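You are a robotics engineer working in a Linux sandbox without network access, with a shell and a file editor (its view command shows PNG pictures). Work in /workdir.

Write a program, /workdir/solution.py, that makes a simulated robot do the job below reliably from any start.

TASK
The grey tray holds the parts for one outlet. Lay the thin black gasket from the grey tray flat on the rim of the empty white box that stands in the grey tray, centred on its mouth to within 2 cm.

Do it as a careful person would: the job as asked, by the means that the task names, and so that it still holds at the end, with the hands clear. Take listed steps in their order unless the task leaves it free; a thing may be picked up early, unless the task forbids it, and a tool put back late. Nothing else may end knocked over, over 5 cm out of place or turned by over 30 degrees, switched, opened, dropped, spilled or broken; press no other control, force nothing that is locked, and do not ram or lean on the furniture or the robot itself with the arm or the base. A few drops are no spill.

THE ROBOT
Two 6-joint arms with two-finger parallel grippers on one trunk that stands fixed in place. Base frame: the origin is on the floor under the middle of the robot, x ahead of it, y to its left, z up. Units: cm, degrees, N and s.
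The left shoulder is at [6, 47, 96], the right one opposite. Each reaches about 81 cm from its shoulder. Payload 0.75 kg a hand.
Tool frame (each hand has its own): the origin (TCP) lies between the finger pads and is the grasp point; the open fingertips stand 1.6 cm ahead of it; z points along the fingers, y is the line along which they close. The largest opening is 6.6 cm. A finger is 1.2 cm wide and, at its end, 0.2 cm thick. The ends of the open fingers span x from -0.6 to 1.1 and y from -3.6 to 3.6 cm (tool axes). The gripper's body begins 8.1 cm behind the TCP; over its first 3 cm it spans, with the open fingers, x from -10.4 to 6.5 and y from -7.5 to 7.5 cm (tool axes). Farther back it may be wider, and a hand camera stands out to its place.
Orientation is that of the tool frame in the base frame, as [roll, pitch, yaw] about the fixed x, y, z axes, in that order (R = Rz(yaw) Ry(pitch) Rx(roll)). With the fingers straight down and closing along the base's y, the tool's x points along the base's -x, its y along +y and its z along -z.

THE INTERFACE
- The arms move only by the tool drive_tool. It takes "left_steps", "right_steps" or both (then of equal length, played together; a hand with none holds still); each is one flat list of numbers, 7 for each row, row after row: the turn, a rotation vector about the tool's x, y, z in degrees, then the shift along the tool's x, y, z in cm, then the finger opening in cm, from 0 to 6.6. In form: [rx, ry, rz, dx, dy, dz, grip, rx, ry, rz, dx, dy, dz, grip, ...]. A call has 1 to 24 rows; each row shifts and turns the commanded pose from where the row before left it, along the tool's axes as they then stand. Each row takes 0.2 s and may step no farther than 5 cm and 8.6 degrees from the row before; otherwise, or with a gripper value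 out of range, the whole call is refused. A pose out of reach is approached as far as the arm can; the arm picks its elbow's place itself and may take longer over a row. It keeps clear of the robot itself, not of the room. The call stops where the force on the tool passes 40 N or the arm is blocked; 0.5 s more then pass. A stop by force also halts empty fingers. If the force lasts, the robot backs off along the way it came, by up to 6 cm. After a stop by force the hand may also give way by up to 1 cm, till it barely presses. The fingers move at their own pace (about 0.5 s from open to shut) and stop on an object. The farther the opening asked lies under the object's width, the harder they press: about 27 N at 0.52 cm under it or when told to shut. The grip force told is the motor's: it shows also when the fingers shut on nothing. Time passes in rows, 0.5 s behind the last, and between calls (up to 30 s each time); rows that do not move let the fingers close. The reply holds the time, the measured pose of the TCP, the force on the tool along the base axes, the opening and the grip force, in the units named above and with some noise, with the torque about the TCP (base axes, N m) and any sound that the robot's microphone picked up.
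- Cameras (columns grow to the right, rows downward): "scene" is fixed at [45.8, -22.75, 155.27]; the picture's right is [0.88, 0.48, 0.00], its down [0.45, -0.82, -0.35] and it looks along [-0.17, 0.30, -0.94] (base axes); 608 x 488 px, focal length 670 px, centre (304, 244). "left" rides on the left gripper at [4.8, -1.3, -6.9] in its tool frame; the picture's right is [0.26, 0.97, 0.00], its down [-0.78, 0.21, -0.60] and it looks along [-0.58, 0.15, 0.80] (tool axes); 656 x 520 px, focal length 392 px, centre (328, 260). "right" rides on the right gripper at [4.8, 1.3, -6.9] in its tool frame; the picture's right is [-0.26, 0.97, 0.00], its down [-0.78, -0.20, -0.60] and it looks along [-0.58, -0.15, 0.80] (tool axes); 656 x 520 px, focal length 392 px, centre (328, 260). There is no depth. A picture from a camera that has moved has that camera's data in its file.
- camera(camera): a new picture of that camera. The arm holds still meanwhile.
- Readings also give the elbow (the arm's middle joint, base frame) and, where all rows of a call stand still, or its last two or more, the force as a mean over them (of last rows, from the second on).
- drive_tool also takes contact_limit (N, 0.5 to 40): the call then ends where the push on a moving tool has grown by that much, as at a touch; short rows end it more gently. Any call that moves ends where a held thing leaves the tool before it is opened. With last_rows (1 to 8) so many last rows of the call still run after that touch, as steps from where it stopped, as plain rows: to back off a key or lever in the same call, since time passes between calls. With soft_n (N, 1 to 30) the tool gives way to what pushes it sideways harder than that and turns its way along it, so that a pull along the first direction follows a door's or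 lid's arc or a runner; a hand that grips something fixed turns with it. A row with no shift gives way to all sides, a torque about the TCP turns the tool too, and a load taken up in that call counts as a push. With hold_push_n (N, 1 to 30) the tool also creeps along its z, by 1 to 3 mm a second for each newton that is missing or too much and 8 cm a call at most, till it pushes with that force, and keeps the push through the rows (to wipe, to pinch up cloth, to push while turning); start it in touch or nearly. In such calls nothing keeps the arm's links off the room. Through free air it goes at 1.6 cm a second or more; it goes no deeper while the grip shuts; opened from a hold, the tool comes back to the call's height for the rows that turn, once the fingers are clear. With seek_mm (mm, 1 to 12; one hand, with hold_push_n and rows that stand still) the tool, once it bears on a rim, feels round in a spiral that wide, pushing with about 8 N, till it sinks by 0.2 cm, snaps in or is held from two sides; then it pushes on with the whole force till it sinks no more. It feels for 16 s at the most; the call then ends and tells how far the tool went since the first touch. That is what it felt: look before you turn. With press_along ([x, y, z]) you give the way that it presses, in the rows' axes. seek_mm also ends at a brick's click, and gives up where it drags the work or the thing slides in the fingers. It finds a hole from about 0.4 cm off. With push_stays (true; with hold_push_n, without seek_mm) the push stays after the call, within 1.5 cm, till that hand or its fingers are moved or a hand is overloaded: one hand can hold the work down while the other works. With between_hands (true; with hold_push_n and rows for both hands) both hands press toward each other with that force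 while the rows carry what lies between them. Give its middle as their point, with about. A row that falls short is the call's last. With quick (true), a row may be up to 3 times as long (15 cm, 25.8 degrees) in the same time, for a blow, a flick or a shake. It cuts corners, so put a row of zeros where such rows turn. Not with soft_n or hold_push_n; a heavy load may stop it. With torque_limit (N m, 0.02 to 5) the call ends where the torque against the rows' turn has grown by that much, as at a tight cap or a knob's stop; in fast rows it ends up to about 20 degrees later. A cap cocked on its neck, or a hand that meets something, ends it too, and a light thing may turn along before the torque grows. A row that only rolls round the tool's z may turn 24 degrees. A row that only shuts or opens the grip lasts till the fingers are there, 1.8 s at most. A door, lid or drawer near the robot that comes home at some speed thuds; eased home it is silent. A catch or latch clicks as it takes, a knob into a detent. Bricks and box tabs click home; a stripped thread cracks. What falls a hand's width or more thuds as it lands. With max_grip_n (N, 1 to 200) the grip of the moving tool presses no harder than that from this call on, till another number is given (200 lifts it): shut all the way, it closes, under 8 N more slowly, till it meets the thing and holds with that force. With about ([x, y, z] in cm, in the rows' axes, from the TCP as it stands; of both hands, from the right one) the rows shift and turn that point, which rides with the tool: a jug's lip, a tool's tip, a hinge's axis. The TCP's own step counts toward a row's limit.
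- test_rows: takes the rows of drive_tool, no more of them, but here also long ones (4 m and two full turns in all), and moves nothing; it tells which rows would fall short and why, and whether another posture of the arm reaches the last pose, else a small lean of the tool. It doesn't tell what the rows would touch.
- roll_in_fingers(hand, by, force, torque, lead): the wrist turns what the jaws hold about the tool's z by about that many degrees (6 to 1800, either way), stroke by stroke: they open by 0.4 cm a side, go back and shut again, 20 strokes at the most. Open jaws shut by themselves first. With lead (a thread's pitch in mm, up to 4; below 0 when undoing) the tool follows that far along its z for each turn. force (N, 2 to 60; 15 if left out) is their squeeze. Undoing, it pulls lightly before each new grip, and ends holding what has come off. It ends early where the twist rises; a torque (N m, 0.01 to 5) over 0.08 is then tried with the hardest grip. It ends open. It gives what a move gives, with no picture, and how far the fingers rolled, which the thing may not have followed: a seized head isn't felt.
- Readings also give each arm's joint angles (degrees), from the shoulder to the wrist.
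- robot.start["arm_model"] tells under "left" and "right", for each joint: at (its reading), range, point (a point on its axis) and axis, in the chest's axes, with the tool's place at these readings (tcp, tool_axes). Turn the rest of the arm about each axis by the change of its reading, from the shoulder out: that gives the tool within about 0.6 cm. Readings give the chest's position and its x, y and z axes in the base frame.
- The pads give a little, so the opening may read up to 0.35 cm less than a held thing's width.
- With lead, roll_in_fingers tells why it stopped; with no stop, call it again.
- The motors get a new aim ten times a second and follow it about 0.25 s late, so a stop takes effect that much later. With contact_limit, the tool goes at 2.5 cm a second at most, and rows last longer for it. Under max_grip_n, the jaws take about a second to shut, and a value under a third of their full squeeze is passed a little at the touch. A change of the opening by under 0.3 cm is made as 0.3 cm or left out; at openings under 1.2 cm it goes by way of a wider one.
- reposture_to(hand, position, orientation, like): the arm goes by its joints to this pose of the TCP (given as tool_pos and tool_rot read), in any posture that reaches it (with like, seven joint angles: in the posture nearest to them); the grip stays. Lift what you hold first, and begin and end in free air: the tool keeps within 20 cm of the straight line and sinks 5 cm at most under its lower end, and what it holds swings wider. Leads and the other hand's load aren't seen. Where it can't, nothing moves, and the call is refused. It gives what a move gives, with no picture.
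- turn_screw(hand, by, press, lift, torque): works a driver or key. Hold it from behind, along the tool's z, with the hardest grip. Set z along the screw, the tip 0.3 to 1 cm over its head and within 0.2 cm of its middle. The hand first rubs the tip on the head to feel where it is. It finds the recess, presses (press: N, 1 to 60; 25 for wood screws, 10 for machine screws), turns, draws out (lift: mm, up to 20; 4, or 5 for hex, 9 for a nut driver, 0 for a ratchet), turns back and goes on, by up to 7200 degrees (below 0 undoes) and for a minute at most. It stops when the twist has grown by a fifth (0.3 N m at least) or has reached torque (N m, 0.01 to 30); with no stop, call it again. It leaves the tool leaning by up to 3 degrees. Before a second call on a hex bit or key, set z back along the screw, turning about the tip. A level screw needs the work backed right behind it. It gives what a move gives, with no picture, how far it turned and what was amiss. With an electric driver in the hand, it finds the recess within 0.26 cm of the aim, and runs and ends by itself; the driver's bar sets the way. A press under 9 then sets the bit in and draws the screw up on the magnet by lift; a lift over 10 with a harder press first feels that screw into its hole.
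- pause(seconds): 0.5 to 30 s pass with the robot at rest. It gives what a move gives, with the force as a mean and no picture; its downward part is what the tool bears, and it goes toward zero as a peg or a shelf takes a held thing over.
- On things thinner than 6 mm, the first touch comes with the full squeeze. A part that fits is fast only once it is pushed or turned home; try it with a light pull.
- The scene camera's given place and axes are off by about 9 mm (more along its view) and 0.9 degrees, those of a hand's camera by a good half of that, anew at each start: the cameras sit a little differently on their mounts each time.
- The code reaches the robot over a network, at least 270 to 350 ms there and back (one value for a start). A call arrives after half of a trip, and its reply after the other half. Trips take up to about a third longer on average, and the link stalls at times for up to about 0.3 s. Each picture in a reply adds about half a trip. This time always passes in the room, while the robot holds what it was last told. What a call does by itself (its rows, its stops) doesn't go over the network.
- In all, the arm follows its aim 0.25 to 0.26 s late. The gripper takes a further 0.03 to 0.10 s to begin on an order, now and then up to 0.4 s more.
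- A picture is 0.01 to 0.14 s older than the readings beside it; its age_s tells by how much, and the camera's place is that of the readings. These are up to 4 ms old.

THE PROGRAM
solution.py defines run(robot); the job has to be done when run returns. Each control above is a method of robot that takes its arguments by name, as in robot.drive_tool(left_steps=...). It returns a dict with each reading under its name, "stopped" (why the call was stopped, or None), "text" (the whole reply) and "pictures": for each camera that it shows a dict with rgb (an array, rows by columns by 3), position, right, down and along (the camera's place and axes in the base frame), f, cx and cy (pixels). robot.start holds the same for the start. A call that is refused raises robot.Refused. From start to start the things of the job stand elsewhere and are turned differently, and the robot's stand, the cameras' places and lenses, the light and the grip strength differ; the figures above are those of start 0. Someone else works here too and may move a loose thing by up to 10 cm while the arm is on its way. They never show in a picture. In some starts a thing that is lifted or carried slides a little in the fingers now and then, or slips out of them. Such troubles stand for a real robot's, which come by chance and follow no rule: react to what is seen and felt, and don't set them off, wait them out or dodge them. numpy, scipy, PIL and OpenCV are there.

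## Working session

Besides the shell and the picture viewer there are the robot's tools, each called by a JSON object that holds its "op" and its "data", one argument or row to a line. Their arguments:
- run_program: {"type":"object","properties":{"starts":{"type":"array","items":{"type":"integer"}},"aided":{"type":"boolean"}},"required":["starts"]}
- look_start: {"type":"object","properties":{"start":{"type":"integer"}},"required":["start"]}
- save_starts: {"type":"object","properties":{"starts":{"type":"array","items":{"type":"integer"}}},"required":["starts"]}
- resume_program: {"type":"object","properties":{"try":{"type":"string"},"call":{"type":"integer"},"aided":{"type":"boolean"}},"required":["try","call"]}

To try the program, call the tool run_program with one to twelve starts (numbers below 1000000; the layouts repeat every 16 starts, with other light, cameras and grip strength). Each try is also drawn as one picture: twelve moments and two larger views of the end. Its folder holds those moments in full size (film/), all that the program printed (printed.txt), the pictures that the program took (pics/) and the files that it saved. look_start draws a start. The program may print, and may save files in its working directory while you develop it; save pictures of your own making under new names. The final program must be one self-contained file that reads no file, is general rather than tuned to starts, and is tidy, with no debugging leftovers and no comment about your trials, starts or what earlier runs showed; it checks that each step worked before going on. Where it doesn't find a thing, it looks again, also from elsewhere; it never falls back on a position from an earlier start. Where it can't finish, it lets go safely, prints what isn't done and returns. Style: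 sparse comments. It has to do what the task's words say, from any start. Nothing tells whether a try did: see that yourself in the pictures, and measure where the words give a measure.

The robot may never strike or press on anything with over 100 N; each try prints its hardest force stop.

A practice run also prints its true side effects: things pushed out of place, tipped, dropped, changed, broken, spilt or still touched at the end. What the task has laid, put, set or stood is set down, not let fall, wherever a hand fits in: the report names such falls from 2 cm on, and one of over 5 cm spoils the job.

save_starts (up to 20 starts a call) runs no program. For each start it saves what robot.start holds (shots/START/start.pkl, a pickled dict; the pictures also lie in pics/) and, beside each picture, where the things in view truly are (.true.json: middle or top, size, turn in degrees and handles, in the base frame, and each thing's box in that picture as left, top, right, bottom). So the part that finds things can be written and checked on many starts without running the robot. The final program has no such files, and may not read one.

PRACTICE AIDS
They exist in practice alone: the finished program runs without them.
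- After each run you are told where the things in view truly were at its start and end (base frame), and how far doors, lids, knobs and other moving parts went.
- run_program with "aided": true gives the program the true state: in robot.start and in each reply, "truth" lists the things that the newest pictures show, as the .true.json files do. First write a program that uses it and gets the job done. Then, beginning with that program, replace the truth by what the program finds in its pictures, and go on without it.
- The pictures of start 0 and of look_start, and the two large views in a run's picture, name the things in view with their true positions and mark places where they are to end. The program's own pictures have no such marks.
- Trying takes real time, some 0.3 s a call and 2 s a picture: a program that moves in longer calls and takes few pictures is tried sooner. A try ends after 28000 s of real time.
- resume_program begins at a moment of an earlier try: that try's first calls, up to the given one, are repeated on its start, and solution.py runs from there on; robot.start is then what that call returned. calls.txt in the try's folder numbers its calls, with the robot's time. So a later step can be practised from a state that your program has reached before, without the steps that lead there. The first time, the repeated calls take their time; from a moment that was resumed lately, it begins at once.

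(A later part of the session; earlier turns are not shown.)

```bash
cd /workdir && wc -l main.py && sed -n 1,420p main.py
```

```text
1019 main.py
"""Lay the gasket on the rim of the white box. Units: cm, degrees; poses are 4x4 matrices."""
from collections import namedtuple
from itertools import product

import cv2
import numpy as np
from scipy.ndimage import map_coordinates
from scipy.spatial import cKDTree
from scipy.spatial.transform import Rotation

UP, LEVEL = np.array([0.0, 0.0, 1.0]), np.array([1.0, 1.0, 0.0])

# The parts
HALF, BORE, THICK = 2.5, 2.07, 0.1
MOUTH, BOSS, BOX_HEIGHT, SOCKET_HEIGHT = 2.27, 1.9, 4.2, 3.7

# The robot
JOINTS = [0, 1, 3, 4, 5, 6]
PARKED = np.array([15.0, 5.0, 85.0, 0.0, 90.0, 15.0])
SAG = np.array([0, -0.8, 0.2, 0, -0.25, 0])
DEAD_BAND = np.array([0.13, 1.2, 0.3, 0.15, 0.25, 0.2])
TIP_Z, TIP_FRONT, TIP_BACK = 1.6, 0.665, -0.335
KNUCKLE = ((1.9, -4.0), (2.9, -5.1), (2.9, -5.6), (0, -5.6))
WIDE, NARROW, AJAR, PINCH, SHUT = 6.6, 1.5, 0.5, 0.18, 0.0
WORK_AREA = np.array([38.0, 0.0, -15.0])  # middle of the space that is searched, from between the shoulders

LEAN_COSTS = {-24: 12, -21: 10, -18: 8, 0: 0, 15: 7, 18: 6.5, 21: 5, 24: 5.4, 27: 6, 30: 7, 33: 8}
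CLEARANCE, FLAT, ATTEMPTS = 1.3, 10, 12

Fit = namedtuple("Fit", "pose match seen")
Plan = namedtuple("Plan", "cost arm hold")


class Stuck(Exception):
    """The job can't go on."""


def rot(vector):
    return Rotation.from_rotvec(vector, degrees=True).as_matrix()


def rotvec(matrix):
    return Rotation.from_matrix(matrix).as_rotvec(degrees=True)


def frame(turn=(0, 0, 0), at=(0, 0, 0)):
    pose = np.eye(4)
    pose[:3, :3] = rot(turn) if np.ndim(turn) == 1 else turn
    pose[:3, 3] = at
    return pose


def inv(pose):
    return frame(pose[:3, :3].T, -pose[:3, :3].T @ pose[:3, 3])


def apply(pose, points):
    return np.asarray(points) @ pose[:3, :3].T + pose[:3, 3]


def unit(vectors):
    return vectors / (np.linalg.norm(vectors, axis=-1, keepdims=True) + 1e-12)


def raised(pose, height):
    return frame(at=height * UP) @ pose


def distance(a, b):
    return np.linalg.norm(a[:3, 3] - b[:3, 3])


def angle(a, b):
    return np.linalg.norm(rotvec(a[:3, :3].T @ b[:3, :3]))


def tilt(pose):
    return np.degrees(np.arccos(np.clip(pose[2, 2], -1, 1)))


def righting(normal):
    """The least turn that makes this direction vertical."""
    return rot(unit(np.cross(normal, UP)) * np.degrees(np.arccos(np.clip(unit(normal)[2], -1, 1))))


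def quarters(pose):
    return [pose @ frame(90 * k * UP) for k in range(4)]


def like(pose, other):
    """Of a square part's four equal poses, the one nearest to the other pose."""
    return min(quarters(pose), key=lambda option: angle(option, other))


# ---------------------------------------------------------------- shapes

Outline = namedtuple("Outline", "points tangents normals thickness")  # normals point from dark to bright


def arc(centre, radius, first, last, count, outward):
    angles = np.radians(first + (last - first) * (np.arange(count) + 0.5) / count)
    rays = np.c_[np.cos(angles), np.sin(angles)]
    return np.c_[np.add(centre, radius * rays), outward * rays]


def line(first, last, count, normal):
    return np.c_[np.linspace(first, last, count), np.tile(normal, (count, 1))]


def fourfold(pieces, thickness):
    quarter = np.vstack(pieces)
    turns = [pose[:3, :2].T for pose in quarters(np.eye(4))]
    points = np.vstack([quarter[:, :2] @ turn for turn in turns])
    normals = np.vstack([quarter[:, 2:] @ turn for turn in turns])
    return Outline(points, np.cross(UP, normals), normals, thickness)


GASKET = fourfold([line((HALF, -1.85), (HALF, 1.85), 16, (1, 0)), arc((1.95, 1.95), 0.55, 0, 90, 5, 1),
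                   arc((0, 0), BORE, 0, 90, 16, -1), arc((BOSS, BOSS), 0.21, 0, 360, 6, -1)], THICK)
RIM = fourfold([line((HALF, -1.95), (HALF, 1.95), 12, (-1, 0)), arc((2.05, 2.05), 0.45, 0, 90, 3, -1),
                line((MOUTH, -1.35), (MOUTH, 1.35), 12, (1, 0)), arc((BOSS, BOSS), 0.38, 180, 270, 4, -1),
                line((1.52, 1.9), (1.52, 2.12), 3, (1, 0)), line((1.9, 1.52), (2.12, 1.52), 3, (0, 1)),
                arc((BOSS, BOSS), 0.11, 0, 360, 4, 1)], 0.0)


def finger_section(back, width, side):
    """Corners of a finger this far behind its tip: inner front, inner back, outer back, outer front."""
    front, rear = TIP_FRONT + 0.201 * back, TIP_BACK - 0.35 * back
    inner, outer = side * (width / 2 + 0.096 * back), side * (width / 2 + 0.167 + 0.443 * back)
    return np.c_[[front, rear, rear, front], [inner, inner, outer, outer], np.full(4, TIP_Z - back)]


def finger_outline(width):
    points, tangents, normals = [], [], []
    for side in (-1, 1):
        tip, near, far = (finger_section(back, width, side) for back in (0, 2.5, 4))
        for first, last, normal, count in ((tip[0], tip[1], (0, -side, 0), 10), (tip[1], far[1], (0, -side, 0), 20),
                                           (tip[3], near[3], (1, 0, 0), 20)):
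            points += list(np.linspace(first, last, count + 2)[1:-1])
            tangents += [unit(last - first)] * count
            normals += [normal] * count
    return Outline(np.array(points), np.array(tangents), np.array(normals, float), 0.0)


def finger_hulls(width):
    hulls = []
    for side in (-1, 1):
        hulls.append(np.vstack([finger_section(0, width, side), finger_section(7, width, side)]))
        hulls.append(np.array([(x, side * (width / 2 + y), z) for y in (0.3, 5) for x, z in KNUCKLE]))
    return hulls


def hand_points(width):
    fingers = [finger_section(back, width, side) for side in (-1, 1) for back in np.arange(0, 7, 0.7)]
    knuckles = [(x, y, z) for x, z in KNUCKLE for y in np.linspace(-1, 1, 7) * (width / 2 + 3.5)]
    camera = product((4.0, 5.3, 6.5), (-2.5, -1.3, 0, 1.3, 2.5), (-6.3,))
    body = product((-4, 0, 4), np.linspace(-7.5, 7.5, 7), (-8.1,))
    motor = product((-10.4, -8.5, -6.5), (-2.5, 0, 2.5), (-8.1,))
    return np.vstack(fingers + [list(part) for part in (knuckles, camera, body, motor)])


# ---------------------------------------------------------------- seeing

def camera_pose(picture):
    return frame(rotvec(np.column_stack([picture["right"], picture["down"], picture["along"]])), picture["position"])


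def sample(image, pixels):
    return map_coordinates(image, [pixels[..., 1], pixels[..., 0]], order=1)


def edge_field(grey, blur):
    smooth = cv2.GaussianBlur(np.log(grey + 15), (0, 0), blur)
    dx, dy = cv2.Sobel(smooth, -1, 1, 0) / 8, cv2.Sobel(smooth, -1, 0, 1) / 8
    size = np.hypot(dx, dy) + 0.06 / blur
    return dx / size, dy / size


def correlate(field, points, normals):
    cells = np.round(points).astype(int)
    half = np.abs(cells).max()
    kernel = np.zeros((2 * half + 1, 2 * half + 1, 2), np.float32)
    np.add.at(kernel, (cells[:, 1] + half, cells[:, 0] + half), normals)
    return sum(cv2.filter2D(field[k], -1, kernel[..., k], borderType=cv2.BORDER_CONSTANT) for k in range(2))


class View:
    """One picture, in which outlines of known shape are found and measured."""

    def __init__(self, picture, pose=None):
        self.pose = camera_pose(picture) if pose is None else pose
        self.f, self.centre = picture["f"], np.array([picture["cx"], picture["cy"]]) - 0.5
        self.rgb = np.asarray(picture["rgb"], np.float32)
        self.grey = cv2.GaussianBlur(self.rgb.mean(axis=2), (0, 0), 0.7)
        self.free = np.ones(self.grey.shape, np.float32)

    @property
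    def eye(self):
        return self.pose[:3, 3]

    def project(self, points):
        local = (points - self.eye) @ self.pose[:3, :3]
        return self.f * local[..., :2] / np.maximum(local[..., 2:], 0.1) + self.centre

    def on_level(self, pixels, z):
        rays = np.c_[(pixels - self.centre) / self.f, np.ones(len(pixels))] @ self.pose[:3, :3].T
        return self.eye + rays * (z - self.eye[2]) / np.minimum(rays[:, 2:], -1e-3)

    def region(self, points):
        mask = np.zeros(self.grey.shape, np.uint8)
        return cv2.fillConvexPoly(mask, cv2.convexHull(np.round(self.project(points)).astype(np.int32)), 1)

    def hide(self, mask):
        self.free[cv2.dilate(mask, np.ones((7, 7), np.uint8)) > 0] = 0

    def hide_gasket(self, pose):
        points = apply(pose, GASKET.points)
        bore = np.linalg.norm(GASKET.points, axis=1) < BORE + 0.01
        self.hide(self.region(points) & ~self.region(points[bore]))

    def hide_box(self, rim, gasket):
        """Hide the box where it can stand in front of the gasket."""
        if apply(gasket, GASKET.points)[:, 2].max() < rim[2, 3] - BOX_HEIGHT + 1.5:
            top = apply(rim, 1.1 * RIM.points)
            self.hide(self.region(np.vstack([top, top - BOX_HEIGHT * UP])))

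    def colour(self, points):
        pixels = self.project(points)
        pixels = pixels[sample(self.free, pixels) > 0.99]
        if not len(pixels):
            return np.ones(3)
        return np.array([np.median(sample(self.rgb[..., k], pixels)) for k in range(3)]) + 1

    def edges(self, outline, pose):
        """Points, pixels and crosswise directions of an outline in one pose or in many."""
        turn = np.swapaxes(pose[..., :3, :3], -1, -2)
        points, normals = outline.points @ turn + pose[..., None, :3, 3], outline.normals @ turn
        facing = np.sign(np.sum(normals * (self.eye - points), axis=-1, keepdims=True))
        points = points - facing * outline.thickness / 2 * pose[..., None, :3, 2]
        pixels = self.project(points)
        across = unit((self.project(points + 0.01 * outline.tangents @ turn) - pixels)[..., ::-1] * [-1, 1])
        outward = np.sum(across * (self.project(points + 0.01 * normals) - pixels), axis=-1, keepdims=True)
        return points, pixels, across * np.sign(outward)

    def offsets(self, pixels, across, reach):
        """How far across from each pixel the nearest dark-to-bright edge lies."""
        steps = np.arange(-reach - 1, reach + 1.01, 0.5)
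        grid = pixels[:, None] + steps[None, :, None] * across[:, None]
        profile, free = sample(self.grey, grid), sample(self.free, grid) > 0.99
        slope = (profile[:, 2:] - profile[:, :-2]) * (free[:, 2:] & free[:, :-2])
        steps, middle = steps[2:-2], slope[:, 1:-1]
        peaks = (middle >= slope[:, 2:]) & (middle >= slope[:, :-2]) & (middle > 1.8)
        best = np.argmax(peaks * np.sqrt(np.abs(middle)) * np.exp(-0.7 * (steps / reach) ** 2), axis=1)
        rows = np.arange(len(pixels))
        before, peak, after = (slope[rows, best + k] for k in range(3))
        offset = steps[best] + 0.25 * (after - before) / np.maximum(2 * peak - before - after, 1e-3)
        visible = free[:, free.shape[1] // 2]
        return offset, peaks[rows, best] & visible, visible

    def fit(self, outline, guess, spread):
        """Robust fit of a pose, and of the edges' bloom, within about spread (3 shifts, 3 turns) of the guess."""
        state, pose = np.zeros(7), guess
        prior = np.diag(1 / np.r_[spread, 0.3] ** 2)
        first = np.clip(0.25 * self.f / np.linalg.norm(apply(guess, outline.points[0]) - self.eye), 2.5, 8)
        for reach in np.round(2 * np.r_[np.geomspace(first, 2, 6), 2, 2]) / 2:
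            points, pixels, across = self.edges(outline, pose)
            offset, found, visible = self.offsets(pixels, across, reach)
            motions = list(np.eye(3)) + [np.radians(np.cross(axis, points - pose[:3, 3])) for axis in np.eye(3)]
            rates = [np.sum((self.project(points + 0.01 * m) - pixels) * across, axis=1) / 0.01 for m in motions]
            jacobian = np.column_stack(rates + [np.ones(len(points))])
            miss, step = np.where(found, offset - state[6], 0), np.zeros(7)
            for scale in (reach / 2, reach / 3, reach / 4):
                weighted = jacobian.T * found / (1 + ((miss - jacobian @ step) / scale) ** 2) ** 2 / (reach / 3) ** 2
                step = np.linalg.solve(weighted @ jacobian + prior, weighted @ miss - prior @ state)
            state += step
            pose = frame(rot(state[3:6]) @ guess[:3, :3], guess[:3, 3] + state[:3])
        good = found & (np.abs(miss - jacobian @ step) < 0.8)
        offset, flipped, _ = self.offsets(pixels, -across, 2)  # against a still darker ground an edge flips
        credit = np.maximum(good, 0.7 * (flipped & (np.abs(offset) < 0.8)))
        return Fit(pose, credit.sum() / max(visible.sum(), 1), visible.mean())

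    def best_fits(self, outline, guesses, spread, match, seen):
        fits = [self.fit(outline, guess, spread) for guess in guesses]
        fits = [fit for fit in fits if fit.match >= match and fit.seen >= seen]
        return sorted(fits, key=lambda fit: -(fit.match - 0.3) * fit.seen)

    def likeliest(self, outline, poses, count):
        """The poses that the picture's edges agree with best."""
        _, pixels, across = self.edges(outline, poses)
        field = np.stack([sample(part * self.free, pixels) for part in edge_field(self.grey, 2.5)], axis=-1)
        return poses[np.argsort(-np.sum(field * across, axis=(1, 2)))[:count]]

    def scan(self, outline, plane, span, lifts=(0,), count=3):
        """Likely poses of a square part within span of a plane's origin: count of them for each lift off the plane."""
        cell = 0.12
        ticks = np.arange(-span, span, cell)
        grid = np.stack(np.meshgrid(ticks, ticks), axis=-1) @ plane[:3, :2].T + plane[:3, 3]
        pixels = self.project(grid).astype(np.float32)
        blur = 0.4 * cell * self.f / distance(plane, self.pose)
        flat = cv2.remap(cv2.GaussianBlur(self.grey, (0, 0), blur), pixels, None, cv2.INTER_LINEAR)
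        free = cv2.erode(cv2.remap(self.free, pixels, None, cv2.INTER_NEAREST), np.ones((3, 3), np.uint8))
        field = [part * free for part in edge_field(flat, 0.8)]
        height = (self.eye - plane[:3, 3]) @ plane[:3, 2]
        turns, poses = rot(np.outer(range(0, 90, 6), UP)), []
        for scale in height / (height - np.array(lifts)):
            scores = np.array([correlate(field, scale / cell * outline.points @ turn[:2].T, outline.normals @ turn[:2].T)
                               for turn in turns])
            best = scores.max(axis=0)
            for _ in range(count):
                row, column = np.unravel_index(best.argmax(), best.shape)
                turn = turns[scores[:, row, column].argmax()]
                poses.append(frame(plane[:3, :3] @ turn, self.eye + (grid[row, column] - self.eye) / scale))
                cv2.circle(best, (int(column), int(row)), 8, 0, -1)
        return poses

    def find_rim(self, near, span, lifts, seen=0.6):
        """The rim of an open white box that doesn't stand in a carton."""
        guesses = self.scan(RIM, frame(at=near), span, lifts)
        for fit in self.best_fits(RIM, guesses, (1, 1, 3, 4, 4, 8), 0.72, seen):
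            white = self.colour(apply(fit.pose, RIM.points + 0.1 * RIM.normals))
            ground = self.colour(apply(fit.pose, 4.3 * unit(RIM.points) - BOX_HEIGHT * UP))
            if warmth(ground) < warmth(white) + 0.2:
                return fit.pose
        return None

    def black_part(self, fits):
        """The first of these fits of the gasket that isn't the blue socket's flange and doesn't lie in a carton."""
        for fit in fits:
            body = self.colour(apply(fit.pose, GASKET.points - 0.15 * GASKET.normals))
            ground = self.colour(apply(fit.pose, 1.4 * unit(GASKET.points)))
            if warmth(body) > -0.45 and warmth(ground) < 0.35:
                return fit.pose
        return None

    def find_gasket(self, near, span, lifts):
        guesses = self.scan(GASKET, frame(at=near), span, lifts)
        return self.black_part(self.best_fits(GASKET, guesses, (1, 1, 3, 8, 8, 8), 0.7, 0.5))

    def find_leaning_gasket(self, near):
        guesses = []
        for slope, heading in product((28, 48, 66, 83), range(0, 360, 20)):
            turn = rot(heading * UP) @ rot([slope, 0, 0])
            if unit(self.eye - near) @ turn[:, 2] > 0.35:
                for offset in np.arange(-4, 4, 0.07 * (self.eye - near) @ turn[:, 2]):
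                    guesses += self.scan(GASKET, frame(turn, near + offset * turn[:, 2]), 7.5, count=1)
        spread = (1, 1, 2, 12, 12, 12)
        guesses = [self.fit(GASKET, guess, spread).pose for guess in self.likeliest(GASKET, np.array(guesses), 60)]
        return self.black_part(self.best_fits(GASKET, guesses, spread, 0.72, 0.7))

    def blue_spots(self, z):
        red, green, blue = cv2.GaussianBlur(self.rgb, (0, 0), 1.5).transpose(2, 0, 1)
        rows, columns = np.nonzero((blue > 1.4 * np.maximum(red, green) + 8)[::3, ::3])
        return self.on_level(3.0 * np.c_[columns, rows], z)

    def clutter_spots(self, gasket, floor):
        """Edges on the floor around the gasket: tray wall, screws and the like."""
        mask = (np.hypot(*edge_field(self.grey, 1.5)) > 0.5) & (self.free > 0)
        mask &= self.region(apply(gasket, 1.13 * GASKET.points)) == 0
        rows, columns = np.nonzero(mask[::2, ::2])
        return self.on_level(2.0 * np.c_[columns, rows], floor + 0.45)


def warmth(colour):
    return np.log(colour[0] / colour[2])


# ---------------------------------------------------------------- moving

class Chain:
    """Kinematics of one arm."""

    def __init__(self, start, hand):
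        model = start["arm_model"][hand]
        chest = frame(rotvec(np.array(start["chest axes"]).T), start["chest position"])
        self.home = np.array(model["at"])[JOINTS]
        self.limits = np.array(model["range"])[JOINTS]
        self.points = apply(chest, model["point"])[JOINTS]
        self.axes = unit(np.array(model["axis"])[JOINTS] @ chest[:3, :3].T)
        self.tool = chest @ frame(rotvec(np.array(model["tool_axes"]).T), model["tcp"])
        self.shoulder, self.wrist = self.points[1], apply(inv(self.tool), self.points[4])
        self.length = np.linalg.norm(self.points[[1, 4]] - self.points[2], axis=1).sum()

    def forward(self, angles):
        pose, points, axes = np.eye(4), [], []
        for turn, point, axis in zip(rot(self.axes * (angles - self.home)[:, None]), self.points, self.axes):
            points.append(apply(pose, point))
            axes.append(pose[:3, :3] @ axis)
            pose = pose @ frame(turn, point - turn @ point)
        return pose @ self.tool, np.array(points), np.array(axes)

    def spare_reach(self, pose):
        return self.length - np.linalg.norm(apply(pose, self.wrist) - self.shoulder)

    def solve(self, goal, seed):
        if self.spare_reach(goal) < 0.1:
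            return None
        angles = np.array(seed, float)
        pose, _, axes = self.forward(angles)
        angles[5] += rotvec(goal[:3, :3] @ pose[:3, :3].T) @ axes[5]
        for _ in range(40):
            pose, points, axes = self.forward(angles)
            miss = np.r_[goal[:3, 3] - pose[:3, 3], 0.3 * rotvec(goal[:3, :3] @ pose[:3, :3].T)]
            if np.abs(miss).max() < 2e-3:
                return (angles + 180) % 360 - 180
            jacobian = np.hstack([np.radians(np.cross(axes, pose[:3, 3] - points)), 0.3 * axes]).T
            step = np.linalg.solve(jacobian.T @ jacobian + 1e-5 * np.eye(6), jacobian.T @ miss)
            angles += step * min(1.0, 15 / np.abs(step).max())
        return None


class Arm:
    """One arm and its camera. Its poses are the readings, turned by the correction that the pictures give."""

    def __init__(self, robot, hand):
        self.robot, self.hand = robot, hand
        self.chain = Chain(robot.start, hand)
        self.correction = np.eye(3)
        self.read(robot.start)
        self.command, self.corrected_at = self.reading, self.angles
        self.mount = inv(self.reading) @ camera_pose(robot.start["pictures"][hand])
```

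```bash
cd /workdir && sed -n 420,1030p main.py
```

```text
        self.mount = inv(self.reading) @ camera_pose(robot.start["pictures"][hand])
        self.calibrated = False
        self.sag = SAG.copy()  # the command has to lead a joint by its sag +- its dead band

    def read(self, reply):
        turn = Rotation.from_euler("xyz", reply[self.hand + "_tool_rot"], degrees=True)
        self.reading = frame(turn.as_matrix(), reply[self.hand + "_tool_pos"])
        self.width, self.squeeze = reply[self.hand + "_grip_width"], reply[self.hand + "_grip_force"]
        told = np.array(reply[self.hand + "_joint angles"])[JOINTS]
        solved = self.chain.solve(self.reading, told)
        self.angles = told if solved is None else solved

    @property
    def pose(self):
        return frame(self.correction @ self.reading[:3, :3], self.reading[:3, 3])

    @property
    def holding(self):
        return self.squeeze > 2 and 0.14 < self.width < 0.75

    def angles_for(self, goal):
        angles = self.chain.solve(frame(self.correction.T @ goal[:3, :3], goal[:3, 3]), self.chain.home)
        low, high = self.chain.limits.T
        if angles is None or (angles < low + 4).any() or (angles > high - 4).any() or angles[2] < 28:
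            return None
        return angles

    def strain(self, goal, start=None, easy_roll=70):
        """Cost of a pose: a stretched arm reads its own friction as a force, and joints need room for corrections."""
        angles = self.angles_for(goal)
        if angles is None:
            return np.inf
        roll = 0 if start is None else angles[5] - start[5]
        return (max(0, 66 - angles[2]) / 10) ** 3 + (max(0, abs(angles[5]) - 150) / 8) ** 2 + (roll / easy_roll) ** 2

    def dip(self, start, goal, points):
        """How far the lowest of these points on the tool sinks, between two poses, under its height at either."""
        ends = [self.angles_for(pose) for pose in (start, goal)]
        if any(angles is None for angles in ends):
            return 0
        heights = [apply(self.chain.forward(angles)[0], points)[:, 2].min() for angles in np.linspace(*ends, 11)]
        return min(heights[0], heights[-1]) - min(heights)

    def drive(self, poses, grip):
        rows, last = [], self.command
        for pose in poses:
            step = inv(last) @ pose
            rows += [*rotvec(step[:3, :3]), *step[:3, 3], grip]
            last = pose
        try:
            reply = self.robot.drive_tool(**{self.hand + "_steps": [float(value) for value in rows]})
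        except self.robot.Refused:
            return False
        self.read(reply)
        whole = not reply["stopped"] and "out of reach" not in reply["text"]
        self.command = last if whole else self.reading
        return whole

    def rest(self, grip, press=0):
        """Set the fingers, with the command eased to where the hand is or, by press, below that."""
        self.drive([raised(self.chain.forward(self.angles + self.sag)[0], -press)] * 3, grip)

    def swing(self, goal, grip, pace, touching=False):
        """Go to these joint angles: take up each joint's dead band, travel, then slacken so that nothing creeps."""
        for _ in range(8):
            travel = goal - self.angles
            turning = max(abs(travel[[0, 3, 5]]).sum(), abs(travel).max())
            rows = max(distance(self.chain.forward(goal)[0], self.reading) / pace, turning / min(4.5, 6 * pace), 3)
            share = min(1.0, 20 / rows)
            travel, rows = share * travel, min(20, int(np.ceil(rows)))
            end, way = self.angles + travel, np.sign(travel) * (np.abs(travel) > 0.04)
            eased = np.r_[0.5 - 0.5 * np.cos(np.linspace(0, np.pi, rows + 1)), 1, 1]
            path = [self.angles + part * travel + way * DEAD_BAND for part in eased] + [end]
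            if not self.drive([self.chain.forward(angles + self.sag)[0] for angles in path], grip):
                return False
            if not touching:
                self.sag += 0.45 * np.abs(way) * np.clip(end - self.angles, -1, 1)
            if share == 1:
                return True
        return False

    def move(self, goal, grip, pace=0.5, within=0.5):
        """Go to a pose in free air, at about pace cm a row."""
        angles, stops = self.angles_for(goal), 0
        if angles is None:
            return False
        for _ in range(3):
            stops += not self.swing(angles, grip, pace)
            if stops > 1 or (grip <= PINCH and not self.holding):
                return False
            if distance(self.pose, goal) < within and angle(self.pose, goal) < 4:
                return True
            pace /= 2
        return distance(self.pose, goal) < within + 0.5

    def touch(self, goal, grip):
        """Ease toward a pose that lies at or beyond a surface."""
        angles = self.angles_for(goal)
        return angles is not None and self.swing(angles, grip, 0.15, touching=True)

    def rise(self, z, grip):
        """Lift the TCP to this height, drawing it toward the shoulder where the reach asks for that."""
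        pose = self.pose
        inward = unit((self.chain.shoulder - pose[:3, 3]) * LEVEL)
        if z > pose[2, 3] + 0.3:
            goals = [frame(at=(z - pose[2, 3]) * (UP + slant * inward)) @ pose for slant in (0, 0.15, 0.3, 0.6)]
            self.move(min(goals, key=lambda goal: max(self.strain(goal), 3)), grip, pace=0.8, within=1)

    def park(self):
        for _ in range(3):
            if np.abs(self.angles - PARKED).max() < 5 or self.swing(PARKED, WIDE, 2.5):
                return
        raise Stuck(f"the {self.hand} arm can't move aside")

    def calibrate(self, picture):
        """Find how the camera sits on the hand from the outline of the open fingers."""
        view, fingers = View(picture, self.mount), finger_outline(self.width)
        fingers = fingers._replace(points=fingers.points - view.eye)
        across, along = np.arange(-1.4, 1.41, 0.1), np.arange(-1.5, 1.51, 0.25)
        shifts = np.array([(0, 0, 0), *product(across, across, along)])
        poses = np.tile(np.eye(4), (len(shifts), 1, 1))
        poses[:, :3, 3] = apply(self.mount, shifts)
        fits = view.best_fits(fingers, view.likeliest(fingers, poses, 4), (0.5,) * 6, 0.75, 0.9)
        if fits:
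            self.mount = frame(at=view.eye) @ inv(fits[0].pose) @ self.mount
            self.calibrated = True

    def view(self, picture, pose, width):
        view = View(picture, pose @ self.mount)
        for hull in finger_hulls(width):
            view.hide(view.region(apply(pose, hull)))
        return view

    def outlook(self, width):
        """What the fingers leave in sight, in the tool's frame."""
        return self.view(self.robot.start["pictures"][self.hand], np.eye(4), width)

    def look(self):
        picture = self.robot.camera(camera=self.hand)["pictures"][self.hand]
        if not self.calibrated:
            self.calibrate(picture)
        return self.view(picture, self.pose, self.width)

    def lookouts(self, points, side=None):
        """Unlike poses that show these points between the open fingers, from above or from a side, the best first."""
        view = self.outlook(WIDE)
        clear = cv2.erode(view.free, np.ones((61, 61), np.uint8), borderType=cv2.BORDER_CONSTANT, borderValue=0)
        target, ray = points.mean(axis=0), self.mount[:3, :3] @ unit(np.array([0, -0.15, 1]))
        slants = range(0, 41, 10) if side is None else (38,)
        axis = unit(np.cross(UP, self.chain.shoulder - target if side is None else side))
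        options = []
        for yaw, slant in product(range(0, 360, 30), slants):
            turn = rot(slant * axis) @ rot(yaw * UP) @ rot([180, 0, 0]) @ righting(ray)
            pose = frame(turn, target - turn @ (self.mount[:3, 3] + 24 * ray))
            if tilt(pose) > 130:
                hidden = 1 - sample(clear, view.project(apply(inv(pose), points))).mean()
                options.append((self.strain(pose, self.corrected_at, 110) + 20 * hidden + slant / 8, pose))
        poses = []
        for cost, pose in sorted(options, key=lambda option: option[0]):
            if cost < 20 and all(angle(pose, other) > 45 for other in poses):
                poses.append(pose)
        return poses


# ---------------------------------------------------------------- the job

def tips_down(lean):
    """The tool's pose, closing along y, with the lowest stretch of its fingertips on the ground at the origin."""
    turn = rot([180, 0, 0]) @ rot([0, lean, 0])
    lowest = TIP_BACK if lean > 0 else TIP_FRONT
    contact = lowest + (0.5 if lean > 0 else -0.5) * min(1, 4 / max(abs(lean), 1))
    return frame(turn, [-turn[0] @ [contact, 0, TIP_Z], 0, -turn[2] @ [lowest, 0, TIP_Z]])


def holds():
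    """Poses of the tool in the gasket's frame, astride the middle of a wall, with their costs."""
    for wall, yaw, (lean, cost) in product(quarters(np.eye(4)), (-90, 90), LEAN_COSTS.items()):
        yield wall @ frame(yaw * UP, [(HALF + BORE) / 2, 0, -THICK / 2]) @ tips_down(lean), cost


def astride(hold, aside):
    """Whether fingers that stand so far aside of a hold still have the wall's narrow middle between them."""
    return abs(aside @ hold[:3, 0]) < 0.2 and abs(aside @ hold[:3, 1]) < 0.33


class Job:
    def __init__(self, robot):
        self.robot = robot
        self.arms = [Arm(robot, "left"), Arm(robot, "right")]
        self.ahead = np.mean([arm.chain.shoulder for arm in self.arms], axis=0) + WORK_AREA
        self.arm = None
        self.rim = self.gasket = None
        self.rim_in_sight = False
        self.grasp = self.held = None  # the tool's pose as it took the gasket; the gasket's pose in the tool
        self.socket = self.clutter = np.zeros((0, 3))
        self.failed = []

    @property
    def floor(self):
        return self.rim[2, 3] - BOX_HEIGHT

    def off_box(self):
        return unit((self.gasket[:3, 3] - self.rim[:3, 3]) * LEVEL)

    def use(self, arm):
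        if self.arm is not None and arm is not self.arm:
            self.clear()
        for other in self.arms:
            if other is not arm:
                other.park()
        self.arm = arm

    def clear(self):
        if self.rim is not None:
            self.arm.rise(self.rim[2, 3] + 7, WIDE if self.arm.width > 2 * NARROW else NARROW)

    def overview(self, picture):
        """Find both parts roughly with the scene camera."""
        view = View(picture)
        rim = view.find_rim(self.ahead, 30, np.arange(-8, 9, 4))
        gasket = None if rim is None else view.find_gasket(rim[:3, 3] - BOX_HEIGHT * UP, 21, (-2, 2))
        if gasket is None:
            return False
        self.rim, self.gasket = (frame(righting(pose[:3, 2]) @ pose[:3, :3], pose[:3, 3]) for pose in (rim, gasket))
        self.gasket[:3, 3] = view.on_level(view.project(gasket[None, :3, 3]), self.floor)[0]
        self.note_obstacles(view)
        return True

    def note_obstacles(self, view):
        self.socket = view.blue_spots(self.floor + SOCKET_HEIGHT - 1)
        self.clutter = view.clutter_spots(self.gasket, self.floor)

    def survey(self, spot=None):
        """Measure both parts with the hand camera, around a spot or where they were last seen."""
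        self.clear()
        if spot is None:
            points = np.vstack([apply(self.rim, RIM.points), apply(self.gasket, GASKET.points)])
            faces = sorted((face[:3, 0] for face in quarters(self.rim)), key=lambda side: -side @ self.off_box())
            above = self.arm.lookouts(points)
            poses = above[:1] + [pose for side in faces for pose in self.arm.lookouts(points, side)[:1]] + above[1:2]
        else:
            points = spot + RIM.points
            poses = self.arm.lookouts(points)[:1]
        for pose in poses:
            if self.arm.move(pose, WIDE, pace=1.6, within=3):
                view = self.arm.look()
                if self.arm.calibrated and self.measure(view, points.mean(axis=0)):
                    return True
        return False

    def measure(self, view, near):
        steps, level = (6, near[2]) if self.rim is None else (2, self.rim[2, 3])
        rim = view.find_rim(np.r_[near[:2], level], 17, 1.2 * np.arange(-steps, steps + 1))
        if rim is not None:
            rim = self.correct(view, righting(rim[:3, 2])) @ rim
            level = rim[2, 3]
        elif self.rim is None:
            return False
        gasket = view.find_gasket(np.r_[near[:2], level], 17, np.arange(-5.3, 1.3, 1.08))
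        if gasket is None and self.gasket is not None:
            gasket = view.find_leaning_gasket(np.r_[self.gasket[:2, 3], level - BOX_HEIGHT / 2])
        if gasket is None:
            if rim is not None:
                self.shift_with(rim)
            return False
        if rim is None:
            rim, gasket = self.rim_past(view, gasket)
        elif tilt(gasket) < 3.5:
            change = self.correct(view, self.twist(rim, gasket) @ righting(rim[:3, 2] + gasket[:3, 2]))
            rim, gasket = change @ rim, change @ gasket
        self.rim_in_sight = rim is not None
        self.rim, self.gasket = rim if self.rim_in_sight else self.rim, gasket
        self.note_obstacles(view)
        return self.rim_in_sight or self.seated()

    def shift_with(self, rim):
        """Take a new measure of the rim, with the unseen gasket in its old place beside it."""
        if self.gasket is not None:
            rim = like(rim, self.rim)
            self.gasket = rim @ inv(self.rim) @ self.gasket
        self.rim = rim

    def correct(self, view, turn):
        """Turn the hand's believed pose, and the view with it, about the TCP."""
        before = self.arm.pose
        self.arm.correction, self.arm.corrected_at = turn @ self.arm.correction, self.arm.angles
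        change = self.arm.pose @ inv(before)
        view.pose = change @ view.pose
        return change

    def twist(self, rim, gasket):
        """The turn about the vertical that brings both parts back to how they were seen before, if there is one."""
        if self.gasket is None:
            return np.eye(3)
        pairs = (rim, self.rim), (gasket, self.gasket)
        first, second = (rotvec(old[:3, :3] @ like(new, old)[:3, :3].T)[2] for new, old in pairs)
        return rot((first + second) / 2 * UP) if abs(first - second) < 1.5 and abs(first) < 10 else np.eye(3)

    def rim_past(self, view, gasket):
        """The rim, from the part of it that the gasket leaves in sight, and the gasket."""
        view.hide_gasket(gasket)
        if tilt(gasket) > FLAT or gasket[2, 3] < self.rim[2, 3] - 1.5:
            return view.find_rim(self.rim[:3, 3], 9, (-1.2, 0, 1.2), seen=0.3), gasket
        if tilt(gasket) > 3.5:
            gasket = self.correct(view, righting(gasket[:3, 2])) @ gasket
        guesses = view.scan(RIM, raised(gasket, -THICK / 2), 8)
        fits = view.best_fits(RIM, guesses, (1, 1, 0.1, 0.5, 0.5, 8), 0.7, 0.3)
        return fits[0].pose if fits else None, gasket

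    def find_parts(self):
        if self.gasket is not None:
            for arm in sorted(self.arms, key=lambda arm: arm is not self.arm):
                self.use(arm)
                if self.survey():
                    return
        self.use(None)
        if self.overview(self.robot.camera(camera="scene")["pictures"]["scene"]):
            self.use(self.plan_pick(self.arms).arm)
            if self.survey():
                return
        for arm, aside, forward in product(self.arms, (4, 16), (2, -8, 12)):
            self.use(arm)
            if self.survey(self.ahead + [forward, np.sign(arm.chain.shoulder[1]) * aside, 0]):
                return
        raise Stuck("the box and the gasket can't both be found")

    def seated(self):
        """With the rim all covered, its place is known only from another posture, and so less exactly."""
        offset = self.gasket[:3, 3] - self.rim[:3, 3]
        return np.hypot(*offset[:2]) < (1.3 if self.rim_in_sight else 2) and abs(offset[2]) < 1.3 and tilt(self.gasket) < FLAT

    def best_seat(self, arm, hold, start):
        """Cost and pose of the gasket's best seat on the rim."""
        seats = quarters(raised(self.rim, THICK / 2))
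        costs = [arm.strain(raised(seat @ hold, 1), start) for seat in seats]
        return min(costs), seats[int(np.argmin(costs))]

    def hidden(self, camera):
        """The share of the gasket that the box hides from a camera."""
        points, eye = apply(inv(self.rim) @ self.gasket, GASKET.points), apply(inv(self.rim), camera[:3, 3])
        crossings = eye + (points - eye) * eye[2] / (eye[2] - points[:, 2:])
        return np.mean((points[:, 2] < -1) & (np.abs(crossings).max(axis=1) < 1.1 * HALF))

    def plan_pick(self, arms):
        """Choose the arm and the hold that keep clear of the other parts and reach both places with ease."""
        ticks = np.linspace(-HALF, HALF, 21)
        box = apply(self.rim, list(product(ticks, ticks, [0])))
        columns = [(cKDTree(spots[:, :2]), self.floor + height, weight) for spots, height, weight in
                   ((box, BOX_HEIGHT, 30), (self.socket, SOCKET_HEIGHT, 30), (self.clutter, 0.8, 6)) if len(spots)]
        nearest = min(arms, key=lambda arm: np.linalg.norm(arm.chain.shoulder - self.gasket[:3, 3]))
        hand, best = hand_points(NARROW), Plan(np.inf, nearest, None)
        headroom = self.floor - 0.5 + np.minimum(0.4 * (TIP_Z - hand[:, 2]), 2.9)
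        for hold, cost in holds():
            tool = self.gasket @ hold
            points = apply(tool, hand)
            if tilt(tool) < 140 or (points[:, 2] < headroom).any():
                continue
            cost += (max(0, 155 - tilt(tool)) / 5) ** 2
            cost += 3 * sum(distance(tool, other) < 1.5 and angle(tool, other) < 60 for other in self.failed)
            for tree, top, weight in columns:
                gap = np.hypot(tree.query(points[:, :2])[0], np.maximum(points[:, 2] - top, 0)).min()
                cost += weight * max(0, 1 - gap / 0.9) ** 2
            for arm in arms:
                total = cost + 2 * (arm is not self.arm) + 100 * max(0, self.hidden(tool @ arm.mount) - 0.1) ** 2
                if total < best.cost:
                    total += arm.strain(raised(tool, 4))
                if total < best.cost:
                    total += self.best_seat(arm, hold, arm.angles_for(raised(tool, 4)))[0]
                    best = min(best, Plan(total, arm, hold), key=lambda plan: plan.cost)
        return best

    def track_rim(self, view):
        guesses = view.scan(RIM, self.rim, 6, (-0.4, 0, 0.4), count=2) + [self.rim]
        fits = view.best_fits(RIM, guesses, (1, 1, 0.3, 0.5, 0.5, 8), 0.65, 0.2)
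        return like(fits[0].pose, self.rim) if fits else None

    def track_gasket(self, view, slack):
        """Measure the lying gasket again; False if it isn't within slack of where it was."""
        view.hide_box(self.rim, self.gasket)
        guesses = view.scan(GASKET, self.gasket, 5, count=2) + [self.gasket]
        fits = view.best_fits(GASKET, guesses, (1, 1, 0.4, 1, 1, 8), 0.7, 0.25)
        if not fits or distance(fits[0].pose, self.gasket) > slack:
            return False
        self.rim = frame(at=fits[0].pose[:3, 3] - self.gasket[:3, 3]) @ self.rim
        self.gasket = like(fits[0].pose, self.gasket)
        return True

    def approach(self, goal, slack):
        """Come to a pose over the gasket and see that both parts are still there."""
        if not self.arm.move(goal, NARROW, pace=slack - 0.4, within=0.4 * slack):
            return False
        view = self.arm.look()
        rim = self.track_rim(view)
        in_sight = sample(view.free, view.project(apply(self.rim, RIM.points))).mean()
        return self.track_gasket(view, slack) and (in_sight < 0.6 or (rim is not None and distance(rim, self.rim) < 1))

    def touch_down(self, hold, lead):
        """Lower the fingertips till the camera shows them as deep as the gasket's underside; how far aside they are."""
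        tips, aim = [(TIP_BACK, 0, TIP_Z), (TIP_FRONT, 0, TIP_Z)], frame(at=lead) @ hold
        for depth in (0.55, 0.8, 1.1):
            if not (self.arm.touch(self.gasket @ raised(aim, -depth), NARROW) and self.track_gasket(self.arm.look(), 1.2)):
                return None
            actual, wanted = apply(inv(self.gasket) @ self.arm.pose, tips), apply(hold, tips)
            aside = (actual - wanted).mean(axis=0) * LEVEL
            if actual[:, 2].min() - wanted[:, 2].min() < 0.02 + 0.14 * abs(hold[2, 0]) or not astride(hold, aside):
                break
            aim = frame(at=aside) @ hold
        return aside

    def pick(self, hold):
        arm, lead = self.arm, np.zeros(3)
        near = self.gasket @ raised(hold, 1.5)
        if not self.approach(raised(near, max(self.rim[2, 3] + TIP_Z + 1.8 - near[2, 3], 1.5)), 1.7):
            return False
        for _ in range(4):
            aside = self.touch_down(hold, lead) if self.approach(self.gasket @ raised(hold, 1.5), 0.8) else None
            if aside is None:
                return False
            if not astride(hold, aside):
                lead = lead - 0.6 * aside
                continue
            if self.lift(hold):
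                return True
            self.put_back()
        return False

    def lift(self, hold):
        """Pinch lightly and tighten only in the air: a full squeeze can wedge the gasket under the fingertips."""
        arm = self.arm
        arm.rest(PINCH, press=0.45)
        self.grasp, self.held = arm.pose, inv(hold)
        if not (arm.holding and arm.move(frame(at=0.3 * self.off_box() + 1.2 * UP) @ arm.pose, PINCH, pace=0.2)):
            return False
        arm.rest(SHUT)
        return arm.holding and self.track_held(arm.look())

    def track_held(self, view):
        """Measure how the gasket sits in the fingers."""
        changes = np.random.default_rng(0).normal(size=(3000, 6)) * [0.3, 0.06, 0.1, 4, 10, 5]
        changes[0] = 0
        poses = np.tile(np.eye(4), (len(changes), 1, 1))
        poses[:, :3, 3], poses[:, :3, :3] = changes[:, :3], rot(changes[:, 3:])
        poses = self.arm.pose @ frame(at=TIP_Z * UP) @ poses @ frame(at=-TIP_Z * UP) @ self.held
        fits = view.best_fits(GASKET, [poses[0], *view.likeliest(GASKET, poses, 6)], (0.5, 0.5, 0.5, 10, 10, 10), 0.55, 0.2)
        if fits:
            self.held = inv(self.arm.pose) @ fits[0].pose
        return bool(fits)

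    def carry(self, gasket, **options):
        return self.arm.move(gasket @ inv(self.held), SHUT, **options)

    def sight_rim(self, seat, height):
        """Hold the gasket beside its seat, so that the camera sees the rim past it, and measure both."""
        view = self.arm.outlook(self.arm.width)
        view.hide_gasket(self.held)
        clear = cv2.GaussianBlur(view.free, (0, 0), 6)

        def worth(spot):
            pixels = view.project(apply(self.held @ inv(spot) @ self.rim, RIM.points))
            return min(sample(clear, pixels).mean(), 0.55) - 0.1 * distance(spot, over)

        over = raised(seat, height)
        spots = [frame(at=rot(yaw * UP)[0] * aside) @ over for yaw in range(0, 360, 20) for aside in (1, 1.4, 1.8)]
        if not self.carry(max(spots, key=worth), pace=0.8):
            return None
        view = self.arm.look()
        self.track_held(view)
        view.hide_gasket(self.arm.pose @ self.held)
        return self.track_rim(view)

    def place(self):
        arm = self.arm
        points = np.vstack([apply(self.held, GASKET.points), TIP_Z * UP])
        over = raised(arm.pose, max(0.3, self.rim[2, 3] + CLEARANCE - apply(arm.pose, points)[:, 2].min()))
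        seat = self.best_seat(arm, inv(self.held), arm.angles)[1]
        dip = arm.dip(over, raised(seat @ inv(self.held), CLEARANCE), points)
        if not arm.move(raised(over, dip), SHUT, within=0.4):
            return False
        for _ in range(3):
            rim = self.sight_rim(seat, CLEARANCE + dip)
            if rim is None:
                return False
            shift, self.rim = distance(rim, self.rim), rim
            seat = like(raised(rim, THICK / 2), seat)
            if shift < 1.2:
                break
        if not self.carry(raised(seat, 0.7), pace=0.3, within=0.3):
            return False
        self.track_held(arm.look())
        if not arm.touch(raised(seat, -0.1) @ inv(self.held), SHUT) and arm.holding:
            return False
        self.let_go()
        return True

    def let_go(self):
        arm = self.arm
        self.gasket, self.held = arm.pose @ self.held, None
        arm.rest(NARROW)
        arm.move(raised(arm.pose, 1.5), NARROW, pace=0.25, within=0.7)

    def put_back(self):
        """Set the gasket down where it was taken, unless it has slipped out."""
        arm = self.arm
        if arm.holding and distance(arm.pose, self.grasp) > 0.3:
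            over = raised(self.grasp, max(arm.pose[2, 3] - self.grasp[2, 3], 1))
            if distance(over, arm.pose) > 1:
                arm.move(raised(arm.pose, 1), SHUT)
                arm.move(raised(over, 1), SHUT)
            if arm.holding and arm.move(raised(self.grasp, 1), SHUT):
                arm.touch(self.grasp, SHUT)
        self.let_go()

    def overtop(self):
        """How far a gasket that stands on the floor reaches over the rim."""
        return np.ptp(apply(self.gasket, GASKET.points)[:, 2]) - BOX_HEIGHT

    def plan_topple(self, arms):
        """Choose the arm and the pose, in the rim's frame, with the fingers behind the top of a standing gasket."""
        points, normal = apply(self.gasket, GASKET.points), self.gasket[:3, 2]
        top = (points[points[:, 2] > points[:, 2].max() - 0.4].mean(axis=0) - self.rim[:3, 3]) * LEVEL
        away = unit(normal * LEVEL) * np.sign(normal @ (self.off_box() if np.linalg.norm(top) < 4.5 else UP))
        behind = self.rim[:3, 3] + top - away + max(self.overtop() / 2, self.overtop() - 0.7) * UP
        plans = []
        for arm, side, yaw, lean in product(arms, (-1, 1), (-20, 0, 20), range(-20, 41, 10)):
            pose = frame(np.c_[side * np.cross(away, UP), side * away, UP] @ rot(yaw * UP), behind) @ tips_down(lean)
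            cost = arm.strain(raised(pose, 2.5)) + 3 * (arm is not self.arm) + abs(yaw) / 8 + ((lean - 10) / 15) ** 2
            plans.append(Plan(cost, arm, inv(self.rim) @ pose if cost < np.inf else None))
        return min(plans, key=lambda plan: plan.cost)

    def topple(self, hold):
        """Lay a standing gasket down: bring the fingers behind its top, just over the rim, and open them."""
        arm = self.arm
        for height, pace, within in ((2.5, 1.2, 0.6), (0.4, 0.4, 0.3), (0, 0.2, 0.15), (0, 0.2, 0.15)):
            if not arm.move(raised(self.rim @ hold, height), AJAR, pace, within):
                return
            view = arm.look()
            view.hide_gasket(self.gasket)
            rim = self.track_rim(view)
            if rim is None or distance(rim, self.rim) > 2:
                return
            self.shift_with(rim)
            if abs((arm.pose - self.rim @ hold)[2, 3]) < 0.13:
                break
        arm.rest(WIDE)
        away = unit(self.gasket[:3, 2] * LEVEL)
        away *= np.sign(away @ (self.gasket - arm.pose)[:3, 3])
        farther = np.ptp(apply(self.gasket, GASKET.points) @ away) - 2
        if farther > 0.3:
            arm.move(frame(at=farther * away) @ arm.pose, WIDE, pace=0.3)

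    def choose(self, planner):
        """The planner's best hold. An arm that takes over first measures the parts with its own camera."""
        plan = planner(self.arms)
        if plan.arm is not self.arm:
            self.use(plan.arm)
            self.survey((self.rim + self.gasket)[:3, 3] / 2)
            plan = planner([self.arm])
        if plan.hold is None:
            raise Stuck("no arm reaches both the gasket and the box")
        return plan.hold

    def attempt(self):
        standing = self.overtop() > 0.35 and distance(self.gasket, self.rim) > HALF
        if standing and self.plan_pick(self.arms).cost > 20:
            return self.topple(self.choose(self.plan_topple))
        hold = self.choose(self.plan_pick)
        tool = self.gasket @ hold
        if not (self.pick(hold) and self.place()):
            self.failed.append(tool)
            if self.held is not None:
                self.put_back()

    def work(self):
        if self.overview(self.robot.start["pictures"]["scene"]):
            self.use(self.plan_pick(self.arms).arm)
        self.find_parts()
        for _ in range(ATTEMPTS):
            if self.seated():
                break
            self.attempt()
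            self.find_parts()
        if not self.seated():
            raise Stuck(f"{ATTEMPTS} attempts at it have failed")

    def withdraw(self):
        if self.held is not None:
            self.put_back()
        if self.arm is not None:
            self.clear()


def run(robot):
    job = Job(robot)
    try:
        job.work()
        print("Done: the gasket lies flat on the rim of the box.")
    except Stuck as trouble:
        print(f"Not done: the gasket isn't laid on the box, as {trouble}.")
    finally:
        job.withdraw()
```

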